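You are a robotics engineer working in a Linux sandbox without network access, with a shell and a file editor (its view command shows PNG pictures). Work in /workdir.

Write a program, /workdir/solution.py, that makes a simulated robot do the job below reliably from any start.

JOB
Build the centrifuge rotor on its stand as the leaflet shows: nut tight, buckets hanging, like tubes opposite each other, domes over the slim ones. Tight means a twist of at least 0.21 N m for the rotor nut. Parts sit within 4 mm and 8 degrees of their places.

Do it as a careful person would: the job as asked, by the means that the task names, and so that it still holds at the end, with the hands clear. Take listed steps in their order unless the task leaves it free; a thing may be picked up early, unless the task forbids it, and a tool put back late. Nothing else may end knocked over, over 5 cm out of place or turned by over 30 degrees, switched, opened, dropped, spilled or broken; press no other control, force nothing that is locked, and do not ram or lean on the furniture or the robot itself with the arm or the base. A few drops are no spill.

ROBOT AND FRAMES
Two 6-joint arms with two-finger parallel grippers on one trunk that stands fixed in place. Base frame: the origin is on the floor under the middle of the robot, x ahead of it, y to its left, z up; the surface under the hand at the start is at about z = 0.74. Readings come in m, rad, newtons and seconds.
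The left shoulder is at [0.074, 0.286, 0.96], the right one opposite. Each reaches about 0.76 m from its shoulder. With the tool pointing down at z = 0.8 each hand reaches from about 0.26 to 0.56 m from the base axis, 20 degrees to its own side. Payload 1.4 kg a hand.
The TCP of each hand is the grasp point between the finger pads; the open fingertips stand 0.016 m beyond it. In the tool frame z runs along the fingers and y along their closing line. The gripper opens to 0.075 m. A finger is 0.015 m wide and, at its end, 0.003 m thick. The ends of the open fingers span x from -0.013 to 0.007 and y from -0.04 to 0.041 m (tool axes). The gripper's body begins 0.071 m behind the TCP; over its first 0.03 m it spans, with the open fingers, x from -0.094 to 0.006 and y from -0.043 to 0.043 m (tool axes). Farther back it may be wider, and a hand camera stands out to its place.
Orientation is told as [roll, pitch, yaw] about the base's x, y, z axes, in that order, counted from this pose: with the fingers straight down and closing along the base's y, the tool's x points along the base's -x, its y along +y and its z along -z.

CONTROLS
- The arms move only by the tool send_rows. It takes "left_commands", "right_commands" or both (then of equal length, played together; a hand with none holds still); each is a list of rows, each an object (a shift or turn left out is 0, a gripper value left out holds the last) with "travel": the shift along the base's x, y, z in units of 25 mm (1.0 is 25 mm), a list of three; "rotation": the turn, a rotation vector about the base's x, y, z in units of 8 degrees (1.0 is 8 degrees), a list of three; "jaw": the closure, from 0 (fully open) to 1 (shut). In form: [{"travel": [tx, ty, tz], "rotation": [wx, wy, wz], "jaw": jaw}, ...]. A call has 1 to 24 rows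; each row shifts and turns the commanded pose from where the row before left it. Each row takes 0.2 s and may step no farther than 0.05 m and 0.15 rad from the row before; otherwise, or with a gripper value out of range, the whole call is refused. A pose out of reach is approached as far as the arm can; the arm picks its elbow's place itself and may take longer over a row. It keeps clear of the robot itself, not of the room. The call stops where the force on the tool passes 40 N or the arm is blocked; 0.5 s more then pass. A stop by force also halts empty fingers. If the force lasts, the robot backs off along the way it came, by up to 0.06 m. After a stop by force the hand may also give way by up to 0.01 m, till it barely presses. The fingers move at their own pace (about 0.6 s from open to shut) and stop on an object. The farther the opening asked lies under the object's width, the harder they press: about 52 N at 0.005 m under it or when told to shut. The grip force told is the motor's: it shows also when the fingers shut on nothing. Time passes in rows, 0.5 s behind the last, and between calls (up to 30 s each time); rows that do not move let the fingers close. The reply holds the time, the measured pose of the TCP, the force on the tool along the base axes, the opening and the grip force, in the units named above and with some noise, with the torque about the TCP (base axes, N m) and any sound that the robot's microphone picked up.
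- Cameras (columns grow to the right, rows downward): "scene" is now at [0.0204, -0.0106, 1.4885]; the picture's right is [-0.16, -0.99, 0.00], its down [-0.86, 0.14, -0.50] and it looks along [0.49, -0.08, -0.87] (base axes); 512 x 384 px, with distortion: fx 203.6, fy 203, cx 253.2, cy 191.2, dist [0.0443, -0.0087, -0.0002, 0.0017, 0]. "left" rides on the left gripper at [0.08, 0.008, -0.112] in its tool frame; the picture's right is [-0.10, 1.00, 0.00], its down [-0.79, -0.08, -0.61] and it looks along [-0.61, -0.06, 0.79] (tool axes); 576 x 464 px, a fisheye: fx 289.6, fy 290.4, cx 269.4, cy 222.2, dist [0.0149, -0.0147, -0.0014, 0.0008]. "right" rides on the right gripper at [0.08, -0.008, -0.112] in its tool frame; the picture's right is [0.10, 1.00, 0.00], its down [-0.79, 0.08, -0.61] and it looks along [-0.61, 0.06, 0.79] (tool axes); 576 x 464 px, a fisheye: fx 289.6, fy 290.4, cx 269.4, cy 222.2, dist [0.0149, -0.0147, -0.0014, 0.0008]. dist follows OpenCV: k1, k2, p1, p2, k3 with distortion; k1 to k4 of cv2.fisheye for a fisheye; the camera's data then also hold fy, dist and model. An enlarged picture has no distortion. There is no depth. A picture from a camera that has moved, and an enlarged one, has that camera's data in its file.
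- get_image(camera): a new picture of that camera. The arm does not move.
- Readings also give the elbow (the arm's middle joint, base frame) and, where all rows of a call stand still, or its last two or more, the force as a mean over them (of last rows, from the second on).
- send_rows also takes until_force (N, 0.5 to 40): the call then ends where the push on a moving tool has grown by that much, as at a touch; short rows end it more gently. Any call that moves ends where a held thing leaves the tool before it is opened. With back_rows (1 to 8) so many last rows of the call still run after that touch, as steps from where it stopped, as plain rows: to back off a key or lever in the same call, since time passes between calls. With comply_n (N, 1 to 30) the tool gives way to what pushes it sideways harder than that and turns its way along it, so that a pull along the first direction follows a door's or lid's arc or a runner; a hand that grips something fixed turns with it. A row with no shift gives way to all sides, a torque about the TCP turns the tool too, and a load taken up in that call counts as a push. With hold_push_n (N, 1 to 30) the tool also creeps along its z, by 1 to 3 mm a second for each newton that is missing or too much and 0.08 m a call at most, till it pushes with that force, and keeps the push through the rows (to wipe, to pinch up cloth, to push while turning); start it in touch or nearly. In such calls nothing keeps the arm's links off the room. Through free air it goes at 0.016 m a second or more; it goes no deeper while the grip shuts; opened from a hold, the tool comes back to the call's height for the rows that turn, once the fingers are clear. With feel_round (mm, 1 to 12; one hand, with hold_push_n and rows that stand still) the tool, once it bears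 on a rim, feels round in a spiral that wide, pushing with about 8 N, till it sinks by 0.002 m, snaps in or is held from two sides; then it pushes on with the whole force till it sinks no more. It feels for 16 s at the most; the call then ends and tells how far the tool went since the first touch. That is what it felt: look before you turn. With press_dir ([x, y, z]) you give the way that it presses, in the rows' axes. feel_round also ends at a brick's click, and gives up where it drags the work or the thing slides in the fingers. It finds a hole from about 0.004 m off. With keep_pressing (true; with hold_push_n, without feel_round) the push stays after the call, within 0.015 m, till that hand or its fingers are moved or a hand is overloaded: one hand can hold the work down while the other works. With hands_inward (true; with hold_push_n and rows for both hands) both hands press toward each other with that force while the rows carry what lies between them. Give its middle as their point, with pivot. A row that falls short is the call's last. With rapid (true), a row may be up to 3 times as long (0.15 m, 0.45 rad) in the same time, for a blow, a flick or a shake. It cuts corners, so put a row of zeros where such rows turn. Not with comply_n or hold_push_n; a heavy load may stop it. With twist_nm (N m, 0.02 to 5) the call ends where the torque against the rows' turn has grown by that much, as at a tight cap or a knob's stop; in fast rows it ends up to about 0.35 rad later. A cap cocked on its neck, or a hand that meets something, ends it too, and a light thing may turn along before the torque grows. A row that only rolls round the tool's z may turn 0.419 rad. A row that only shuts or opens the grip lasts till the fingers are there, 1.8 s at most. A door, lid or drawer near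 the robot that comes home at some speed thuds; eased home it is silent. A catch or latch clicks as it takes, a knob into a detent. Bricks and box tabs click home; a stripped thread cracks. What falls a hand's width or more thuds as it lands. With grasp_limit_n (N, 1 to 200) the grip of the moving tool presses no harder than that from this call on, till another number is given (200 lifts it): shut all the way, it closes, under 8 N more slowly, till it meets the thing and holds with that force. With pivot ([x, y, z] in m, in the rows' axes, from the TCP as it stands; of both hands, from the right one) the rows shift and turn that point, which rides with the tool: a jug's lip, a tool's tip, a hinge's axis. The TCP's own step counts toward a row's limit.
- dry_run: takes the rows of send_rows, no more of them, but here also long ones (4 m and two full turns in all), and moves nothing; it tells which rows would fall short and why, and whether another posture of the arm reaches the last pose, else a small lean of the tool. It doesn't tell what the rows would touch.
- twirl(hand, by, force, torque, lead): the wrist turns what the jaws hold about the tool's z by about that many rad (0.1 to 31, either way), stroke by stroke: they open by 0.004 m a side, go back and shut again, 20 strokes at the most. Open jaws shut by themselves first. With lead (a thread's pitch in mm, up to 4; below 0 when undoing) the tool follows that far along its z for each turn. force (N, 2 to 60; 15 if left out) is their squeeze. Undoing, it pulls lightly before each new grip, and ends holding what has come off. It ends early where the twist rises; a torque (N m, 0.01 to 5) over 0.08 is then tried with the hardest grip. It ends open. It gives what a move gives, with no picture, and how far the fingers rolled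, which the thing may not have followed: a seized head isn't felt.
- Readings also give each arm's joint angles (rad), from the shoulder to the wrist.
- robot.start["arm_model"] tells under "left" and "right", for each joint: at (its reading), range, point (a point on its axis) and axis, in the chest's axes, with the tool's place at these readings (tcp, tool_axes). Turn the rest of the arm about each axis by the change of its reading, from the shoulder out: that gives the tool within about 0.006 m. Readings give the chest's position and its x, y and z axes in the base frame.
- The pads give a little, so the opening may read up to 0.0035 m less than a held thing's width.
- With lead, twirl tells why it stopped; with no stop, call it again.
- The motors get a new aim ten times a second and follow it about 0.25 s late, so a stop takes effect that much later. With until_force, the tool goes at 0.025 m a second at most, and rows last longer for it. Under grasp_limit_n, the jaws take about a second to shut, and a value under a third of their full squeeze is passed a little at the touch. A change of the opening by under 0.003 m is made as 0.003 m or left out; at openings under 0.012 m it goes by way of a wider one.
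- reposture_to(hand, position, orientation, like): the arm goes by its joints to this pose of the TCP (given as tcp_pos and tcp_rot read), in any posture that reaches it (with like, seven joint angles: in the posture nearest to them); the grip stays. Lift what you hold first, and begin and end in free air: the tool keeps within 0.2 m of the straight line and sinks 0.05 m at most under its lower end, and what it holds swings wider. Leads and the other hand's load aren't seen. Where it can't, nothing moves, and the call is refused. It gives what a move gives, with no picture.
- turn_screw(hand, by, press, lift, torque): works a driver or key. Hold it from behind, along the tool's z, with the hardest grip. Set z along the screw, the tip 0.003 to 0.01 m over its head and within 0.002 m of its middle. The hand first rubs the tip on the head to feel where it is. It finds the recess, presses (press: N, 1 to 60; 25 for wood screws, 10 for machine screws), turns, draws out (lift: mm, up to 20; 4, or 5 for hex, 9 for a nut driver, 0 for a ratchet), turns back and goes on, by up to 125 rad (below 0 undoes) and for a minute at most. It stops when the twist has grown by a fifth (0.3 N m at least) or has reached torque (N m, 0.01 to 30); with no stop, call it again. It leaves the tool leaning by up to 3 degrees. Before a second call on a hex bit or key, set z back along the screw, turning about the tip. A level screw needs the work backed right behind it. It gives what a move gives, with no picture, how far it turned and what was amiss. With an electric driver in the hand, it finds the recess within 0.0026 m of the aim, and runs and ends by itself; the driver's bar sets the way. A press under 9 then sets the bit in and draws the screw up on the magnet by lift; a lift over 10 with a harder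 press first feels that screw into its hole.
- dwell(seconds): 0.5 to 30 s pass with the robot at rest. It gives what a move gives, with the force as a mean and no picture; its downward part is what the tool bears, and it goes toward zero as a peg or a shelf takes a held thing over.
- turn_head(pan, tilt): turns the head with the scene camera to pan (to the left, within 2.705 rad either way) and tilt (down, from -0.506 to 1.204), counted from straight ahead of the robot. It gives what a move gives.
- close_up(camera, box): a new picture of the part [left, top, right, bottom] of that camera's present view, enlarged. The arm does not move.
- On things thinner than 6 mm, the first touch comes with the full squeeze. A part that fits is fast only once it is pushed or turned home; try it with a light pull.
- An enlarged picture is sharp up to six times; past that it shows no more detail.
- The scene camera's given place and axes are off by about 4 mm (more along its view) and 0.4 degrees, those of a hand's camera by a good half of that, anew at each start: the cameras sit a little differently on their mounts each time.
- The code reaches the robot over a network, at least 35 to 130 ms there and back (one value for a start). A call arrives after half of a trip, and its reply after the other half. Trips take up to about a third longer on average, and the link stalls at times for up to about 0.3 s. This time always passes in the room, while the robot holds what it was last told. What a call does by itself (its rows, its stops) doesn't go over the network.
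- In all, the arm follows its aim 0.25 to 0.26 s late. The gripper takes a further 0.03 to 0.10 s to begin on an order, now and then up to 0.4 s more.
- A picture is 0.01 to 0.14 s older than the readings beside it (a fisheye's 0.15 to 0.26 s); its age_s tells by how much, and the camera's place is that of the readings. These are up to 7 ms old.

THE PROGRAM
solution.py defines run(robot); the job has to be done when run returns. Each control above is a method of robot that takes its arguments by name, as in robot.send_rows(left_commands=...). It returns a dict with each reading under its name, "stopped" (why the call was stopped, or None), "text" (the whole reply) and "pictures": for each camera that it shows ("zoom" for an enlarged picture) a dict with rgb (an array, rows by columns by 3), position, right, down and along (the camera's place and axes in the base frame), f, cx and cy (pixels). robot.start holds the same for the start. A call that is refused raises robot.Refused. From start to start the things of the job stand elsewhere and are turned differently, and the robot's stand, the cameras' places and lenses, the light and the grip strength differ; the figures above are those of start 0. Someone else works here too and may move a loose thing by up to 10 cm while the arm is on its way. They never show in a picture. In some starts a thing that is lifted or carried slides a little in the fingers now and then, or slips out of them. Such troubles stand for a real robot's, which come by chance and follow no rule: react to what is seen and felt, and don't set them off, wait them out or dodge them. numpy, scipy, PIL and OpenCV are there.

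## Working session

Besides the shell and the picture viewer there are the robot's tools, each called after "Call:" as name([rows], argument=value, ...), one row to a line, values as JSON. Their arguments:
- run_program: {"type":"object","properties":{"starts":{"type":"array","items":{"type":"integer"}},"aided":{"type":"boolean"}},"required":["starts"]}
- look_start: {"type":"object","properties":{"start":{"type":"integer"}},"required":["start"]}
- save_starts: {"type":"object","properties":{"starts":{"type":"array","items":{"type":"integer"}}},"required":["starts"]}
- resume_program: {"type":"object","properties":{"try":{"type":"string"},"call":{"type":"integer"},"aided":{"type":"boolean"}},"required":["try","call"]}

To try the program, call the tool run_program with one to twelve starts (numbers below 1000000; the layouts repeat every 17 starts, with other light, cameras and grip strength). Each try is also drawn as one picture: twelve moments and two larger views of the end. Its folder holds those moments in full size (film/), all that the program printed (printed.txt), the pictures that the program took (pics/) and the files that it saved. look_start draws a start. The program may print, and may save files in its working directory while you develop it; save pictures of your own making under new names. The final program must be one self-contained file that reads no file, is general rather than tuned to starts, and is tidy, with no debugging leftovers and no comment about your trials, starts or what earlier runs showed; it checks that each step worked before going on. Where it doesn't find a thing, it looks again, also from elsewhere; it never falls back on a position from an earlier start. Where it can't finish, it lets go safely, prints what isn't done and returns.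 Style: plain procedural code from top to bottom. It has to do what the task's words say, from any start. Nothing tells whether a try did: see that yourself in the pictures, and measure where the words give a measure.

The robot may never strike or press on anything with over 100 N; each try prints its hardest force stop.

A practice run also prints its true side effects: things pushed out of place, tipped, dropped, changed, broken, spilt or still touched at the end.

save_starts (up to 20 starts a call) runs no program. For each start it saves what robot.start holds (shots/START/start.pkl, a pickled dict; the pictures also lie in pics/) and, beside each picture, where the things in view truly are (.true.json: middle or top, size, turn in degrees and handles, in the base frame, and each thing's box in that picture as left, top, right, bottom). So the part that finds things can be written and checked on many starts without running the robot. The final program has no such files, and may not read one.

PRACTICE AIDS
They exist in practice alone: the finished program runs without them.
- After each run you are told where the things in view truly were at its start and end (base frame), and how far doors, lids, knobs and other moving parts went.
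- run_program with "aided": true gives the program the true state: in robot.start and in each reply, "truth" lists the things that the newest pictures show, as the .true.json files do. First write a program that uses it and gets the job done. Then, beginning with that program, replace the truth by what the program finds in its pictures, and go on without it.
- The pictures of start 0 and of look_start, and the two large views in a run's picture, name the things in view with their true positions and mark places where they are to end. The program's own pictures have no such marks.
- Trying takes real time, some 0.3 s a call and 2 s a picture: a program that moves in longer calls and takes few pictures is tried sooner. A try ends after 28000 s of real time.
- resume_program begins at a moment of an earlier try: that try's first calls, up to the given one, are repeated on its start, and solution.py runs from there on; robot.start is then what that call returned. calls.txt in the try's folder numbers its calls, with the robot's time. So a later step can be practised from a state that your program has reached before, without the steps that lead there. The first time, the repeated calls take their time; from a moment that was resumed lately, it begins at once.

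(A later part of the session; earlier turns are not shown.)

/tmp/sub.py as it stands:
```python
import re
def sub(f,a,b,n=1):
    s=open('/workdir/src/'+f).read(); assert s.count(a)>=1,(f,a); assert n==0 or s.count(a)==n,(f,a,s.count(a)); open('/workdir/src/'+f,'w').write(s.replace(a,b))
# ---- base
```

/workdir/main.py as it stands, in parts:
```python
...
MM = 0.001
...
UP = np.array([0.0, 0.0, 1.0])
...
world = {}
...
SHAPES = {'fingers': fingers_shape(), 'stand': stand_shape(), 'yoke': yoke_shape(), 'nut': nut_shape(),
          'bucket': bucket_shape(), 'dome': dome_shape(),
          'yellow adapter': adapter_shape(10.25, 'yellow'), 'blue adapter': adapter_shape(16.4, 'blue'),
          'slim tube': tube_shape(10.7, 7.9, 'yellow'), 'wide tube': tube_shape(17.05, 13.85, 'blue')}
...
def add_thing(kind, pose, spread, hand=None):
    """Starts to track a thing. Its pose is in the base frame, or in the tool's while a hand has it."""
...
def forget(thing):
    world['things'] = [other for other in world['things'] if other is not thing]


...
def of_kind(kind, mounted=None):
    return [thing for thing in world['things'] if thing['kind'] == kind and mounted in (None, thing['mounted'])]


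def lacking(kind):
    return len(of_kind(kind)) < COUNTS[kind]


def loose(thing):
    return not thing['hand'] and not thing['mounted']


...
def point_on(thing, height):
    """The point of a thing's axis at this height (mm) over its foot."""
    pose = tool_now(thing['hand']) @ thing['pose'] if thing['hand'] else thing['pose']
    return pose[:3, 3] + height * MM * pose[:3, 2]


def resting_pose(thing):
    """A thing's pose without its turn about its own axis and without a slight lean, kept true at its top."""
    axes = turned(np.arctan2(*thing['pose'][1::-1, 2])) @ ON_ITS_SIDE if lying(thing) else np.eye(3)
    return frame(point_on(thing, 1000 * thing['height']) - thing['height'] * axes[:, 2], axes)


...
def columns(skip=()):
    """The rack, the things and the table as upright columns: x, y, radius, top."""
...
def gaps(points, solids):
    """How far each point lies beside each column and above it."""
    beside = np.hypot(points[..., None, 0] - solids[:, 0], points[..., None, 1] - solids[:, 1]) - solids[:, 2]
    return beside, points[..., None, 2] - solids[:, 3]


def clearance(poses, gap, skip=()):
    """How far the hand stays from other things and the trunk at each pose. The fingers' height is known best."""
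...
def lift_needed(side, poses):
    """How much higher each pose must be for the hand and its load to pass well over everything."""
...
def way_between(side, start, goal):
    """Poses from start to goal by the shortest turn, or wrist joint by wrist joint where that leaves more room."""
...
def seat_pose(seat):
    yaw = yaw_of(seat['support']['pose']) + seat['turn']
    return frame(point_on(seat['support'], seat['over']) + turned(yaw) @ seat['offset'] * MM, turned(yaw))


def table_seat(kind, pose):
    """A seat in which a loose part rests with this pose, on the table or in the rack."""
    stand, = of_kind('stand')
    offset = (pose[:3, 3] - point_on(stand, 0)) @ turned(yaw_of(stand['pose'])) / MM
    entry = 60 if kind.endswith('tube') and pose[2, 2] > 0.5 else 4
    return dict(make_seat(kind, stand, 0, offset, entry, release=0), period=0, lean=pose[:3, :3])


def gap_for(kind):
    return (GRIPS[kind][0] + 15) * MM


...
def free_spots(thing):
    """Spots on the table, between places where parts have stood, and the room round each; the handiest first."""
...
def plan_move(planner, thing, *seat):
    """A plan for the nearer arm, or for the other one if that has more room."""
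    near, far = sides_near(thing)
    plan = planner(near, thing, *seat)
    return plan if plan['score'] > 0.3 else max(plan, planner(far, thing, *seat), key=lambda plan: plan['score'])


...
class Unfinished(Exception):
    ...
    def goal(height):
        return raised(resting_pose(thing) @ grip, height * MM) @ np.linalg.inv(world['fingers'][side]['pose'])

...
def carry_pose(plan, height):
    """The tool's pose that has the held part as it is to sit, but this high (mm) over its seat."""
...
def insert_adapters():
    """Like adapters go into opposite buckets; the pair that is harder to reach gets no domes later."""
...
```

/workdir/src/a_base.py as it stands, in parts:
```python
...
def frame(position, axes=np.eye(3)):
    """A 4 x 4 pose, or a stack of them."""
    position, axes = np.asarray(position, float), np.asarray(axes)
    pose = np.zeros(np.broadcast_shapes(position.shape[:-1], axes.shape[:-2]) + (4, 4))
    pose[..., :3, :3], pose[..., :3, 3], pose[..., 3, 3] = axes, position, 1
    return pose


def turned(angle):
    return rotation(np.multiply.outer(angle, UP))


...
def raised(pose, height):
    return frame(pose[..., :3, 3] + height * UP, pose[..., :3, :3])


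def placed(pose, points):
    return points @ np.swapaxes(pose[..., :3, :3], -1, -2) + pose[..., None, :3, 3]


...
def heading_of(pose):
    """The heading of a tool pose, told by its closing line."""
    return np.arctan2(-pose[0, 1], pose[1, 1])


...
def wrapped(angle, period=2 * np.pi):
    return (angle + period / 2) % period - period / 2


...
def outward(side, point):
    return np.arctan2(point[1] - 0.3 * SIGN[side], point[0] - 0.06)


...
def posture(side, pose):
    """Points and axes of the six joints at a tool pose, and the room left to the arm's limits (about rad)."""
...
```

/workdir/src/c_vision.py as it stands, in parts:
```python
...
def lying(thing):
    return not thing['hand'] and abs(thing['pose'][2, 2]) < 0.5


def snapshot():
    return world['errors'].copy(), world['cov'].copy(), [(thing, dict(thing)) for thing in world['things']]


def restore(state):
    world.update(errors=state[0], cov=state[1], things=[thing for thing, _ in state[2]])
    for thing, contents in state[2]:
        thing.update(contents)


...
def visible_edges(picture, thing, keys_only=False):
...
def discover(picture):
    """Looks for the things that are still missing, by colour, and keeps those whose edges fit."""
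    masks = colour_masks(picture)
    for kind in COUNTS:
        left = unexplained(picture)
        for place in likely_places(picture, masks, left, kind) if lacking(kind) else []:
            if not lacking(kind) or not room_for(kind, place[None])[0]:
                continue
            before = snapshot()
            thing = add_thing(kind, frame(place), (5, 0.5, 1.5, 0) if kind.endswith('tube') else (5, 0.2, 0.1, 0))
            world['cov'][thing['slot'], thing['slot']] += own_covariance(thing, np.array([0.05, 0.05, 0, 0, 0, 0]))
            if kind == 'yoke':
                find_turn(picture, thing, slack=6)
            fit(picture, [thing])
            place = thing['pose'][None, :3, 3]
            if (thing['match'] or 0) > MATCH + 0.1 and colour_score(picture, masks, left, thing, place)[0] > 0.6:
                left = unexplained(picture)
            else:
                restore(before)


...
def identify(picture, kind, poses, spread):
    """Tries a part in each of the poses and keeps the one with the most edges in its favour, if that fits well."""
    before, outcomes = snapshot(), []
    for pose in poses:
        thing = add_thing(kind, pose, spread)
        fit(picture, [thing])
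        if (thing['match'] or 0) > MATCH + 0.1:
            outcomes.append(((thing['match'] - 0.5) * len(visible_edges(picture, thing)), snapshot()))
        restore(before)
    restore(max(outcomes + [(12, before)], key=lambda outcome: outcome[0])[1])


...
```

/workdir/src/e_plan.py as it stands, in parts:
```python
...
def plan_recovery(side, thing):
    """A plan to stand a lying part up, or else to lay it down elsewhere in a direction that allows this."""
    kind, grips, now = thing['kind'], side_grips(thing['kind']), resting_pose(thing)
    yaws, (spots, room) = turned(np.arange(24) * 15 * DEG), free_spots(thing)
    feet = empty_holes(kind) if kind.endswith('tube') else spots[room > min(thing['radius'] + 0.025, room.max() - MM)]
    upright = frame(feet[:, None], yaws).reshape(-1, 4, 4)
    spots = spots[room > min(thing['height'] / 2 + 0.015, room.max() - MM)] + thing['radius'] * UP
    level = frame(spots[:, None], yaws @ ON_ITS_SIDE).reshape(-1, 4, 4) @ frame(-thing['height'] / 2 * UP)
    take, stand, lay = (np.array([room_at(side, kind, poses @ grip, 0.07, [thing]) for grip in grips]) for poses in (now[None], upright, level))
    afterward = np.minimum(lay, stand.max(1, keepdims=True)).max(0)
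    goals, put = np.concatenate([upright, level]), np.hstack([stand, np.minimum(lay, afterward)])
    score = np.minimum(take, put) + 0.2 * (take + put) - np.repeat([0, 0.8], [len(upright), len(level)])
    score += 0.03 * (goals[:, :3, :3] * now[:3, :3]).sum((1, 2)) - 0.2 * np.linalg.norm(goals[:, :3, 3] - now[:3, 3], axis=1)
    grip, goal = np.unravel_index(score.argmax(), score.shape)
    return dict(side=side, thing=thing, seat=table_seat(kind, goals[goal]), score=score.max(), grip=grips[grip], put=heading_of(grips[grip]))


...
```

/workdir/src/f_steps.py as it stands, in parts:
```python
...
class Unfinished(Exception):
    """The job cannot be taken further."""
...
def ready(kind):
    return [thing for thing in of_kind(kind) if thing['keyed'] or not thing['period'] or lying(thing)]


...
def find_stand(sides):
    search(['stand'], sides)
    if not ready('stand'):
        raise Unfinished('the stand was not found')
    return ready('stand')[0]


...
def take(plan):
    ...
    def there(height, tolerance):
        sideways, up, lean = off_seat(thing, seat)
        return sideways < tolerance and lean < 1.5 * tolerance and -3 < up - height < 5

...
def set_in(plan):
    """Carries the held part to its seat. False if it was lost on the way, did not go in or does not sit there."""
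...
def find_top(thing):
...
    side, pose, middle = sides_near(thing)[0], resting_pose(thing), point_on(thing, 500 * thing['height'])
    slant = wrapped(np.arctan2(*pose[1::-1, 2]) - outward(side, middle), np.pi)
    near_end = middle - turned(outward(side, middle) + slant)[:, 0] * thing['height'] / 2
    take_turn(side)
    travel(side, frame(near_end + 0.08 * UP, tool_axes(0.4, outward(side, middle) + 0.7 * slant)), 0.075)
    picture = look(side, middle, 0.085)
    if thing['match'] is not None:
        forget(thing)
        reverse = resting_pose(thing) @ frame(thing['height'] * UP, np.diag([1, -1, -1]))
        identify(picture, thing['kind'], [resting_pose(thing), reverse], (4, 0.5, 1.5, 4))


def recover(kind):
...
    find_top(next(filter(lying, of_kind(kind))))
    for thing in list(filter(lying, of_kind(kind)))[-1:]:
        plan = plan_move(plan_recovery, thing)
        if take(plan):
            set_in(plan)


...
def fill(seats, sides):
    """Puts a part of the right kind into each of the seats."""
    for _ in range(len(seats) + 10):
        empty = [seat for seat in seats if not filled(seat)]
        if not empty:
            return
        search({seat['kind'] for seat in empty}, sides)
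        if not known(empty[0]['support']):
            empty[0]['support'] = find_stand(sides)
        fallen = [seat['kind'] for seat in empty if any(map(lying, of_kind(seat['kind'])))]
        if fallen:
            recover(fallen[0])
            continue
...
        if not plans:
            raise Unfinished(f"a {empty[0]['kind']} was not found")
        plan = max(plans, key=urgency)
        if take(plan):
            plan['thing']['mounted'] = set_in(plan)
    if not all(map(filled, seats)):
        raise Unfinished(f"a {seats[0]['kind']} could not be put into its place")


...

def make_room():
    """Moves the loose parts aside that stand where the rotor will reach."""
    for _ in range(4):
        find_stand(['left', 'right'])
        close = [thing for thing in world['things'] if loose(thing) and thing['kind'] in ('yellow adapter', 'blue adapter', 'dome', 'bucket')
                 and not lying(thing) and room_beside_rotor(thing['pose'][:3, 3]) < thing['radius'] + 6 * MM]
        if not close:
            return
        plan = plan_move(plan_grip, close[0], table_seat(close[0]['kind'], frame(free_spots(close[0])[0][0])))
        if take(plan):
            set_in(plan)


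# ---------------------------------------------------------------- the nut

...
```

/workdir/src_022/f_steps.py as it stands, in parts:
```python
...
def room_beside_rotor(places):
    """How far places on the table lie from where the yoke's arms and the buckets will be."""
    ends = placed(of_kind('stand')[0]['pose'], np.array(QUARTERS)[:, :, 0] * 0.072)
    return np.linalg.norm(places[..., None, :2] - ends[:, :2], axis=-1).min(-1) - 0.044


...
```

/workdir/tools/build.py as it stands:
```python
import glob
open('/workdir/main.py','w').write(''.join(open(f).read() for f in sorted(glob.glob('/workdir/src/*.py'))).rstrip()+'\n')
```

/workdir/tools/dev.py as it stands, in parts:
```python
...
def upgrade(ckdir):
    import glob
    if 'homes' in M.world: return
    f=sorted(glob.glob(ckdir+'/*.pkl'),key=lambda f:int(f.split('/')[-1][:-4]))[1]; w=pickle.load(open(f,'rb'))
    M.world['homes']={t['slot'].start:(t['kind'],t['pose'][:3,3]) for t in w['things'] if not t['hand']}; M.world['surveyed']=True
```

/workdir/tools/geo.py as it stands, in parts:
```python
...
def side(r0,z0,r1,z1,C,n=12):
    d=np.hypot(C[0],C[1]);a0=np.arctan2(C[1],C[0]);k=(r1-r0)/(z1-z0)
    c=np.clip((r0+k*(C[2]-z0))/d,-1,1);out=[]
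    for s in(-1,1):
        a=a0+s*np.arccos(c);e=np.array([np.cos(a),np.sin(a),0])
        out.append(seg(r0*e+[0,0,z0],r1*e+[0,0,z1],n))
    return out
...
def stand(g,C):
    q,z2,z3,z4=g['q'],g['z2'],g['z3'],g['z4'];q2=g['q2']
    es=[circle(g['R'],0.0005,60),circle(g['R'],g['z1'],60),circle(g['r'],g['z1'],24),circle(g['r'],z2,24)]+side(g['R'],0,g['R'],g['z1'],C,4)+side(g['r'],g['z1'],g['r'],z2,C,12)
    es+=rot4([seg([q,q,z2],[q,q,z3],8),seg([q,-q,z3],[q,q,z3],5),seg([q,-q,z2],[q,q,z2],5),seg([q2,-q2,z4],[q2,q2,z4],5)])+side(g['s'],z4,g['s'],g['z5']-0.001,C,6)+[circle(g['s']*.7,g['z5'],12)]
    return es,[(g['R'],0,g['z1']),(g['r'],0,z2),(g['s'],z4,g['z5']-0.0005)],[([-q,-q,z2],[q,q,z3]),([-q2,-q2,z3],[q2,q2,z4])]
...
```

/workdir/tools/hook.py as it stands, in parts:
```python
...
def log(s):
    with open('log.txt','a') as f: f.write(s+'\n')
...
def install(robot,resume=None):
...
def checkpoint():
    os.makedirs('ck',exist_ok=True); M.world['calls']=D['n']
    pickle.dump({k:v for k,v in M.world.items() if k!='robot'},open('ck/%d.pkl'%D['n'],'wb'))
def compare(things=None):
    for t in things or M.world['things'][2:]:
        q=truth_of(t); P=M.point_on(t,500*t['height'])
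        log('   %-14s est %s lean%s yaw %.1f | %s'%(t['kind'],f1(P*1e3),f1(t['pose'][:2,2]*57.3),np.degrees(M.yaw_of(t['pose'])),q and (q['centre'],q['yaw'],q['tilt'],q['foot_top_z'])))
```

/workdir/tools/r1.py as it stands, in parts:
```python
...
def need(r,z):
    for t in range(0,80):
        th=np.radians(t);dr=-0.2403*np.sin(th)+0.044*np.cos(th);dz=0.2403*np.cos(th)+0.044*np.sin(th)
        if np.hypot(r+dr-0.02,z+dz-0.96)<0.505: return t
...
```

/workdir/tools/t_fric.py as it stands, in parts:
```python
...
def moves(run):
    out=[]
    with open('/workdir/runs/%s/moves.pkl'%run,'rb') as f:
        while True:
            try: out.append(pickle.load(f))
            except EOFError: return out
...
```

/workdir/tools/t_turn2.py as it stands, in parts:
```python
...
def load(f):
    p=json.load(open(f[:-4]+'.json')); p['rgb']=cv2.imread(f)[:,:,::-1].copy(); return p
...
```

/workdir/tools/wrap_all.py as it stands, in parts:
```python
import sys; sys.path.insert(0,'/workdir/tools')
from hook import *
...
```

```bash
cd /workdir; ls runs/022_start4/ck runs/022_start16/ck | tr '\n' ' '; cat > tools/t_rec.py <<'EOF'
from dev import *
import sys,resource
run,ck,kind=sys.argv[1],sys.argv[2],sys.argv[3]
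M.world.update(pickle.load(open('/workdir/runs/%s/ck/%s.pkl'%(run,ck),'rb'))); upgrade('/workdir/runs/%s/ck'%run)
for t in M.world['things']:
    t.update(M.SHAPES[t['kind']])
    if t['hand'] and t['kind']!='fingers': M.forget(t)
for t in M.of_kind(kind):
    if M.lacking(kind): break
    if M.loose(t): M.forget(t)
rng=np.random.default_rng(int(sys.argv[4]) if len(sys.argv)>4 else 0); P=M.SHAPES[kind]; n=0
def desc(side,T):
    h=M.heading_of(T); x=M.turned(-h)@T[:3,2]; return 'tilt%4d head%5d'%(np.degrees(np.arctan2(x[0],-x[2])),np.degrees(M.wrapped(h-M.outward(side,T[:3,3]))))
while n<14:
    mid=np.array([rng.uniform(.32,.58),rng.uniform(-.45,0) if kind!='bucket' else rng.uniform(.05,.35),M.TABLE+P['radius']]); psi=rng.uniform(-np.pi,np.pi)
    pose=M.frame(mid,M.turned(psi)@M.ON_ITS_SIDE)@M.frame(-P['height']/2*M.UP)
    if M.gaps(M.placed(pose,np.outer([0,.5,1],M.UP)*P['height']),M.columns()[:-1])[0].min()<P['radius']: continue
    n+=1; th=M.add_thing(kind,pose,(1,1,1,1)); out='%s psi%5d:'%(mid[:2],np.degrees(psi))
    for k in range(3):
        t0=time.time(); p=M.plan_move(M.plan_recovery,th); side=p['side']; A=M.resting_pose(th)@p['grip']; goal=M.frame(M.seat_pose(p['seat'])[:3,3],p['seat']['lean']); B=goal@p['grip']
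        cl=M.clearance(A,M.gap_for(kind),[th]); ra=M.posture(side,A)[2]
        th.update(hand=side,pose=np.linalg.inv(p['grip'])); assert np.allclose(M.carry_pose(p,0),B,atol=1e-6)
        w=M.way_between(side,A,M.raised(B,.029)); need=w[:,2,3]+M.lift_needed(side,w); hs=[min(need[:k+2].max(),need[max(k-1,0):].max()) for k in range(len(w))]
        path=np.array([M.raised(q,h-q[2,3]) for q,h in zip(w,hs)])
        out+='\n      %s s%5.2f take %s cl%3d r%5.2f -> %s at %s put %s  path room %.2f top %.3f %.1fs'%(side[0],p['score'],desc(side,A),cl*1e3,ra,'UP ' if goal[2,2]>.5 else 'lay',goal[:2,3],desc(side,B),M.posture(side,path)[2].min(),max(hs),time.time()-t0)
        th.update(hand=None,pose=goal)
        if goal[2,2]>.5: break
    print(out); M.forget(th)
print(resource.getrusage(0).ru_maxrss/1024)
EOF
cd tools; python t_rec.py 022_start16 365 'blue adapter'
```

```text
runs/022_start16/ck: 0.pkl 19.pkl 222.pkl 230.pkl 253.pkl 261.pkl 286.pkl 293.pkl 30.pkl 321.pkl 331.pkl 352.pkl 365.pkl 405.pkl 416.pkl 472.pkl 481.pkl 50.pkl 537.pkl 546.pkl 600.pkl 62.pkl  runs/022_start4/ck: 0.pkl 18.pkl 208.pkl 220.pkl 246.pkl 254.pkl 276.pkl 286.pkl 29.pkl 311.pkl 320.pkl 346.pkl 355.pkl 378.pkl 389.pkl 407.pkl 418.pkl 456.pkl 467.pkl 51.pkl 525.pkl 63.pkl [ 0.32 -0.08] psi  148:
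      r s 0.59 take tilt  -8 head  102 cl 22 r 0.47 -> lay at [ 0.38 -0.36] put tilt  -8 head -110  path room 0.36 top 0.885 0.5s
      r s 1.41 take tilt -40 head -108 cl 18 r 0.71 -> UP  at [ 0.37 -0.39] put tilt  50 head  -74  path room 0.41 top 0.865 0.5s
[ 0.58 -0.14] psi   54:
      r s-0.51 take tilt  24 head   35 cl -3 r 0.08 -> UP  at [0.48 0.2 ] put tilt 114 head  -35  path room -0.14 top 0.975 1.1s
[ 0.5  -0.27] psi -131:
      r s-0.33 take tilt  48 head   50 cl -6 r 0.78 -> UP  at [ 0.37 -0.39] put tilt -42 head  121  path room 0.38 top 0.955 1.1s
[ 0.41 -0.19] psi  -64:
      r s 0.60 take tilt   8 head  105 cl 10 r 0.26 -> UP  at [ 0.44 -0.21] put tilt -82 head  104  path room -0.13 top 0.948 0.5s
[ 0.34 -0.08] psi  103:
      r s 1.13 take tilt -24 head   58 cl 11 r 0.40 -> UP  at [ 0.43 -0.19] put tilt  66 head   59  path room 0.03 top 0.913 0.5s
[ 0.41 -0.38] psi  -17:
      r s-0.33 take tilt -16 head   -4 cl-24 r 0.16 -> UP  at [ 0.35 -0.42] put tilt  74 head   37  path room -0.21 top 0.887 1.1s
[ 0.43 -0.17] psi  178:
      r s 0.71 take tilt  16 head  -23 cl  7 r 1.07 -> UP  at [ 0.35 -0.42] put tilt -74 head -111  path room 0.27 top 0.941 0.5s
[ 0.45 -0.21] psi  102:
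      r s 0.32 take tilt   8 head  -95 cl  3 r 0.43 -> UP  at [ 0.37 -0.39] put tilt -82 head -116  path room 0.10 top 0.945 0.5s
[ 0.46 -0.25] psi  155:
      r s-0.22 take tilt  48 head  -35 cl -4 r 0.67 -> UP  at [ 0.37 -0.39] put tilt -42 head -102  path room 0.49 top 0.953 1.2s
[ 0.33 -0.12] psi   41:
      r s 0.52 take tilt  31 head    6 cl 14 r 0.76 -> lay at [ 0.34 -0.44] put tilt  31 head   86  path room 0.35 top 0.892 0.6s
      r s 1.32 take tilt  16 head  -95 cl 13 r 0.36 -> UP  at [ 0.35 -0.42] put tilt -74 head -111  path room 0.27 top 0.874 0.5s
[ 0.33 -0.13] psi -174:
      r s 0.52 take tilt   8 head  -31 cl 14 r 0.09 -> UP  at [ 0.44 -0.21] put tilt -82 head  104  path room -0.13 top 0.953 0.5s
[ 0.47 -0.45] psi   98:
      r s 0.07 take tilt -31 head  112 cl -1 r 0.38 -> UP  at [ 0.35 -0.42] put tilt  58 head   68  path room 0.38 top 0.951 0.9s
[ 0.57 -0.18] psi  -64:
      r s-0.57 take tilt  24 head  -74 cl-10 r 0.05 -> UP  at [0.48 0.2 ] put tilt 114 head  -35  path room -0.22 top 0.968 1.1s
[ 0.47 -0.18] psi  166:
      r s 1.30 take tilt  40 head  -33 cl 14 r 0.86 -> UP  at [ 0.37 -0.39] put tilt -50 head -102  path room 0.43 top 0.952 0.5s
96.62890625
```

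```bash
cd /workdir; cat /tmp/sub.py > /tmp/e.py; cat >> /tmp/e.py <<'EOF'
sub('e_plan.py',"""    afterward = np.minimum""","""    stand[grips[:, 2, 2] > -0.35] = -9
    afterward = np.minimum""")
sub('f_steps.py',"""        fallen = [seat['kind'] for seat in empty if any(map(lying, of_kind(seat['kind'])))]
        if fallen:
            recover(fallen[0])
            continue
        plans = [plan_move(plan_grip, thing, seat) for seat in empty for thing in ready(seat['kind']) if loose(thing)]
        if not plans:
            raise Unfinished(f"a {empty[0]['kind']} was not found")
        plan = max(plans, key=urgency)
        if take(plan):
            plan['thing']['mounted'] = set_in(plan)
""","""        moves = [(thing, seat) for seat in empty for thing in ready(seat['kind']) if loose(thing)]
        if not moves:
            raise Unfinished(f"a {empty[0]['kind']} was not found")
        plans = [plan_move(plan_grip, thing, seat) for thing, seat in moves if not lying(thing)]
        if not plans:
            recover(moves[0][0])
        elif take(plan := max(plans, key=urgency)):
            plan['thing']['mounted'] = set_in(plan)
""")
sub('f_steps.py','''def recover(kind):
    """Stands a lying part of this kind up, or turns it so that this can be done next."""
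    find_top(next(filter(lying, of_kind(kind))))
    for thing in list(filter(lying, of_kind(kind)))[-1:]:
        plan = plan_move(plan_recovery, thing)
        if take(plan):
            set_in(plan)
''','''def recover(thing):
    """Stands a lying part up, or turns it so that this can be done next."""
    thing = find_top(thing)
    if thing and take(plan := plan_move(plan_recovery, thing)):
        set_in(plan)
''')
sub('f_steps.py','''    """Looks at one end of a lying part to tell its top from its foot."""''','''    """Looks at one end of a lying part to tell its top from its foot. Returns the part as found, if it is still there."""''')
sub('f_steps.py','''    if thing['match'] is not None:
        forget(thing)
        reverse = resting_pose(thing) @ frame(thing['height'] * UP, np.diag([1, -1, -1]))
        identify(picture, thing['kind'], [resting_pose(thing), reverse], (4, 0.5, 1.5, 4))
''','''    if thing['match'] is None:
        return thing
    forget(thing)
    reverse = resting_pose(thing) @ frame(thing['height'] * UP, np.diag([1, -1, -1]))
    return identify(picture, thing['kind'], [resting_pose(thing), reverse], (4, 0.5, 1.5, 4))
''')
sub('c_vision.py',"""    before, outcomes = snapshot(), []
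""","""    before = snapshot()
    outcomes = [(12, before, None)]
""")
sub('c_vision.py',"* len(visible_edges(picture, thing)), snapshot()))","* len(visible_edges(picture, thing)), snapshot(), thing))")
sub('c_vision.py',"""    restore(max(outcomes + [(12, before)], key=lambda outcome: outcome[0])[1])
""","""    _, best, thing = max(outcomes, key=lambda outcome: outcome[0])
    restore(best)
    return thing
""")
EOF
python /tmp/e.py; python tools/build.py; cd tools; python t_rec.py 022_start16 600 'blue adapter' 1;  python t_rec.py 022_start4 525 'yellow adapter' 2
```

```text
[ 0.33 -0.11] psi   13:
      r s 0.38 take tilt  47 head  -20 cl 12 r 0.47 -> lay at [ 0.32 -0.42] put tilt  47 head   58  path room 0.41 top 0.889 0.9s
      r s 1.42 take tilt -24 head   55 cl 17 r 0.55 -> UP  at [ 0.35 -0.42] put tilt  66 head   68  path room 0.32 top 0.862 0.9s
[ 0.44 -0.39] psi  -34:
      r s 0.31 take tilt  31 head  -20 cl 10 r 1.07 -> lay at [ 0.39 -0.36] put tilt  31 head  -68  path room 0.77 top 0.854 0.9s
      r s 1.36 take tilt -24 head  -65 cl 53 r 0.53 -> UP  at [ 0.42 -0.41] put tilt  66 head  -73  path room 0.28 top 0.862 0.8s
[ 0.39 -0.38] psi  169:
      r s 1.25 take tilt  24 head    2 cl 13 r 0.65 -> UP  at [ 0.43 -0.39] put tilt -66 head  102  path room 0.38 top 0.880 0.9s
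[ 0.45 -0.4 ] psi   44:
      r s 0.25 take tilt  47 head   55 cl  9 r 0.74 -> lay at [ 0.41 -0.39] put tilt  47 head   77  path room 0.41 top 0.898 1.2s
      r s 1.42 take tilt -24 head   74 cl 29 r 0.62 -> UP  at [ 0.4  -0.39] put tilt  66 head   60  path room 0.37 top 0.862 0.9s
[ 0.47 -0.33] psi  122:
      r s 1.40 take tilt  31 head  -58 cl 16 r 0.97 -> UP  at [ 0.45 -0.32] put tilt -58 head -101  path room 0.51 top 0.904 0.9s
[ 0.45 -0.22] psi   91:
      r s 0.67 take tilt  -8 head -105 cl 18 r 0.37 -> lay at [ 0.47 -0.31] put tilt  -8 head  -69  path room 0.37 top 0.878 0.9s
      r s 1.42 take tilt  31 head  -70 cl 19 r 0.72 -> UP  at [ 0.45 -0.32] put tilt -58 head -101  path room 0.52 top 0.864 0.9s
[ 0.37 -0.41] psi  127:
      r s 1.41 take tilt  40 head  -37 cl 17 r 0.47 -> UP  at [ 0.4  -0.44] put tilt -50 head  -96  path room 0.47 top 0.865 0.8s
[ 0.39 -0.45] psi   52:
      r s 0.68 take tilt  -8 head   70 cl 22 r 0.76 -> lay at [ 0.37 -0.5 ] put tilt  -8 head   92  path room 0.58 top 0.829 0.8s
      r s 1.42 take tilt -40 head   91 cl 15 r 0.75 -> UP  at [ 0.41 -0.47] put tilt  50 head   71  path room 0.56 top 0.865 0.8s
[ 0.38 -0.16] psi  109:
      r s-0.01 take tilt  31 head   81 cl  6 r 0.49 -> lay at [ 0.41 -0.4 ] put tilt  31 head   78  path room 0.49 top 0.874 1.2s
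      r s 1.42 take tilt -32 head   76 cl 19 r 0.53 -> UP  at [ 0.4  -0.39] put tilt  58 head   75  path room 0.32 top 0.864 0.9s
[ 0.32 -0.33] psi  -28:
      r s 0.85 take tilt -24 head  -18 cl 20 r 0.40 -> UP  at [ 0.35 -0.39] put tilt  65 head  -43  path room 0.18 top 0.905 0.9s
[ 0.41 -0.21] psi -109:
      r s 0.94 take tilt  24 head   61 cl  9 r 0.93 -> UP  at [ 0.43 -0.46] put tilt -66 head  111  path room 0.35 top 0.862 0.9s
[ 0.43 -0.15] psi  -15:
      l s-0.98 take tilt  31 head   33 cl -8 r-0.03 -> lay at [0.41 0.12] put tilt  31 head   76  path room -0.29 top 0.925 1.3s
      l s 1.42 take tilt -32 head   73 cl 36 r 0.36 -> UP  at [0.4  0.13] put tilt  58 head   72  path room 0.30 top 0.868 0.6s
[ 0.4  -0.31] psi   27:
      r s 0.67 take tilt  15 head   26 cl 26 r 1.17 -> lay at [ 0.32 -0.42] put tilt  15 head   56  path room 0.90 top 0.849 0.9s
      r s 1.42 take tilt -24 head   55 cl 17 r 0.55 -> UP  at [ 0.35 -0.42] put tilt  66 head   68  path room 0.32 top 0.862 0.9s
[ 0.5  -0.22] psi -152:
      r s 1.38 take tilt  31 head   20 cl 15 r 0.99 -> UP  at [ 0.45 -0.37] put tilt -58 head   98  path room 0.21 top 0.948 1.0s
109.19140625
[ 0.39 -0.32] psi  113:
      r s 0.68 take tilt   0 head  -70 cl 16 r 0.94 -> lay at [ 0.42 -0.4 ] put tilt   0 head  -73  path room 0.70 top 0.845 1.0s
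      r s 1.42 take tilt  40 head  -74 cl 19 r 0.55 -> UP  at [ 0.42 -0.39] put tilt -50 head -104  path room 0.55 top 0.865 1.0s
[ 0.37 -0.43] psi  -81:
      r s 1.25 take tilt -24 head  -52 cl 53 r 0.42 -> UP  at [ 0.41 -0.38] put tilt  65 head  -62  path room 0.21 top 0.889 1.0s
[ 0.42 -0.37] psi  -55:
      r s 0.68 take tilt   8 head  -41 cl 15 r 0.91 -> lay at [ 0.4  -0.34] put tilt   8 head  -69  path room 0.68 top 0.844 1.0s
      r s 1.42 take tilt -24 head  -68 cl 53 r 0.57 -> UP  at [ 0.41 -0.35] put tilt  65 head  -67  path room 0.35 top 0.908 1.0s
[ 0.35 -0.43] psi   72:
      r s 0.49 take tilt -40 head  -87 cl 12 r 0.75 -> lay at [ 0.33 -0.48] put tilt -40 head  -98  path room 0.53 top 0.843 1.0s
      r s 1.42 take tilt -24 head   78 cl 18 r 0.76 -> UP  at [ 0.35 -0.49] put tilt  66 head   64  path room 0.35 top 0.862 1.0s
[ 0.36 -0.37] psi   37:
      r s 0.67 take tilt  -8 head   44 cl 22 r 0.74 -> lay at [ 0.32 -0.48] put tilt  -8 head   64  path room 0.49 top 0.848 1.0s
      r s 1.42 take tilt -24 head   63 cl 22 r 0.59 -> UP  at [ 0.34 -0.46] put tilt  66 head   61  path room 0.35 top 0.862 1.0s
[ 0.35 -0.44] psi  119:
      r s 1.33 take tilt  24 head  -39 cl 14 r 0.67 -> UP  at [ 0.37 -0.48] put tilt -66 head -103  path room 0.41 top 0.862 1.0s
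[ 0.46 -0.45] psi -126:
      r s 1.42 take tilt -40 head  -99 cl 18 r 0.70 -> UP  at [ 0.45 -0.43] put tilt  50 head  -72  path room 0.56 top 0.905 1.0s
[ 0.37 -0.25] psi  -71:
      r s 1.41 take tilt -31 head  -71 cl 25 r 0.58 -> UP  at [ 0.4  -0.28] put tilt  58 head  -63  path room 0.39 top 0.908 1.0s
[ 0.33 -0.01] psi   41:
      l s 1.32 take tilt -40 head   83 cl 13 r 0.40 -> UP  at [0.38 0.07] put tilt  50 head   66  path room 0.07 top 0.896 1.5s
[ 0.32 -0.04] psi   61:
      l s 1.22 take tilt -40 head  108 cl 12 r 0.52 -> UP  at [0.38 0.07] put tilt  50 head   66  path room 0.52 top 0.896 1.5s
[ 0.43 -0.32] psi   54:
      r s 0.67 take tilt  31 head   53 cl 18 r 1.02 -> lay at [ 0.38 -0.43] put tilt  31 head   84  path room 0.42 top 0.835 1.0s
      r s 1.42 take tilt -24 head   81 cl 15 r 0.75 -> UP  at [ 0.38 -0.43] put tilt  66 head   69  path room 0.35 top 0.862 1.0s
[ 0.39 -0.23] psi  140:
      r s 1.26 take tilt  48 head  -57 cl 13 r 0.70 -> UP  at [ 0.4  -0.28] put tilt -42 head  -91  path room 0.48 top 0.894 1.0s
[ 0.38 -0.24] psi  -52:
      r s 0.68 take tilt  -8 head  -56 cl 22 r 0.76 -> lay at [ 0.38 -0.24] put tilt  -7 head  -70  path room 0.55 top 0.837 1.0s
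      r s 1.42 take tilt -31 head  -70 cl 32 r 0.51 -> UP  at [ 0.4  -0.28] put tilt  58 head  -63  path room 0.35 top 0.899 1.0s
[ 0.38 -0.42] psi -119:
      r s 1.42 take tilt -40 head  -90 cl 18 r 0.76 -> UP  at [ 0.41 -0.38] put tilt  50 head  -77  path room 0.39 top 0.865 1.0s
111.04296875
```

```bash
cd /workdir; cat /tmp/sub.py > /tmp/e.py; cat >> /tmp/e.py <<'EOF'
sub('f_steps.py','''    """Stands a lying part up, or turns it so that this can be done next."""
    thing = find_top(thing)
    if thing and take(plan := plan_move(plan_recovery, thing)):
        set_in(plan)
''','''    """Stands a lying part up, or else turns it or moves a neighbour aside so that this can be done next."""
    thing = find_top(thing)
    if not thing:
        return
    plan = plan_move(plan_recovery, thing)
    distance, neighbour = min(((np.linalg.norm(point_on(other, 0) - point_on(thing, 50)), other) for other in movable()),
                              key=lambda pair: pair[0], default=(np.inf, None))
    if plan['score'] < -0.3 and distance < 0.14:
        plan = plan_aside(neighbour)
    if plan['score'] < -1.5:
        raise Unfinished(f"a {thing['kind']} has fallen where no hand can take it")
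    if take(plan):
        set_in(plan)
''')
s=open('/workdir/src/f_steps.py').read()
a=s.index("def make_room"); b=s.index("# ---------------------------------------------------------------- the nut")
s=s[:a]+'''def movable():
    return [thing for thing in world['things'] if loose(thing) and not lying(thing) and thing['kind'].endswith(('adapter', 'dome', 'bucket'))]


def plan_aside(thing):
    spots = free_spots(thing)[0]
    spot = spots[np.argmax(np.linalg.norm(spots - point_on(thing, 0), axis=1) > 0.05)]
    return plan_move(plan_grip, thing, table_seat(thing['kind'], frame(spot)))


def make_room():
    """Moves the loose parts aside that stand where the rotor will reach."""
    for _ in range(4):
        find_stand(['left', 'right'])
        close = [thing for thing in movable() if room_beside_rotor(point_on(thing, 0)) < thing['radius'] + 6 * MM]
        if not close:
            return
        if take(plan := plan_aside(close[0])):
            set_in(plan)


'''+s[b:]
open('/workdir/src/f_steps.py','w').write(s)
EOF
python /tmp/e.py; python tools/build.py; cat > solution.py <<'EOF'
import sys; sys.path.insert(0,'/workdir/tools')
from hook import *
import traceback
def run(robot):
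    install(robot,'/workdir/runs/022_start4/ck/525.pkl')
    try: M.insert_adapters(); print('DONE')
    except Exception as e: log(traceback.format_exc()); print('FAIL',repr(e))
    checkpoint(); compare()
EOF
```

```text
(no output)
```

Call:
resume_program(try="022_start4", call=525, aided=true)

```text
start 4: the program ran to its end; ended at 1334 s after 234 calls; force stops 26, the hardest at 48 N; side effects: none; picture: runs/024_start4/film.png
truly, at the start (base frame, m): rotor stand middle [0.474, -0.09, 0.804], turned -118.0 degrees; rotor yoke middle [0.393, 0.125, 0.755], turned -98.0 degrees; rotor bucket middle [0.538, 0.305, 0.784], turned -95.0 degrees; blue tube adapter middle [0.328, -0.132, 0.787], turned -77.0 degrees; wide spin tube middle [0.543, -0.28, 0.803], turned -91.0 degrees; rotor bucket middle [0.66, 0.231, 0.784], turned -60.0 degrees; yellow tube adapter middle [0.453, -0.401, 0.787], turned -91.0 degrees; slim spin tube middle [0.542, -0.338, 0.803], turned -91.0 degrees; aerosol dome middle [0.306, -0.25, 0.77], turned -79.0 degrees; rotor bucket middle [0.577, 0.14, 0.784], turned -86.0 degrees; blue tube adapter middle [0.34, -0.511, 0.787], turned -82.0 degrees; wide spin tube middle [0.54, -0.396, 0.803], turned -91.0 degrees; rotor bucket middle [0.566, 0.04, 0.784], turned -85.0 degrees; yellow tube adapter middle [0.446, -0.324, 0.787], turned -84.0 degrees; slim spin tube middle [0.539, -0.454, 0.803], turned -91.0 degrees; aerosol dome middle [0.304, -0.344, 0.77], turned -79.0 degrees
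truly, at the end (base frame, m): rotor stand middle [0.475, -0.09, 0.804], turned -117.0 degrees; rotor yoke middle [0.474, -0.09, 0.84], turned -116.0 degrees; rotor bucket middle [0.408, -0.057, 0.814], turned 154.0 degrees; blue tube adapter middle [0.443, -0.158, 0.822], turned -85.0 degrees; wide spin tube middle [0.543, -0.28, 0.803], turned -91.0 degrees; rotor bucket middle [0.542, -0.122, 0.814], turned -26.0 degrees; yellow tube adapter middle [0.543, -0.122, 0.822], turned -53.0 degrees; slim spin tube middle [0.542, -0.338, 0.803], turned -91.0 degrees; aerosol dome middle [0.411, -0.368, 0.77], turned -124.0 degrees; rotor bucket middle [0.507, -0.023, 0.814], turned -116.0 degrees; blue tube adapter middle [0.507, -0.023, 0.822], turned -14.0 degrees; wide spin tube middle [0.54, -0.396, 0.803], turned -91.0 degrees; rotor bucket middle [0.443, -0.158, 0.814], turned -115.0 degrees; yellow tube adapter middle [0.39, -0.227, 0.761], turned -165.0 degrees; slim spin tube middle [0.539, -0.454, 0.803], turned -91.0 degrees; aerosol dome middle [0.304, -0.344, 0.77], turned -79.0 degrees
FAIL Unfinished('a blue adapter could not be put into its place')
```

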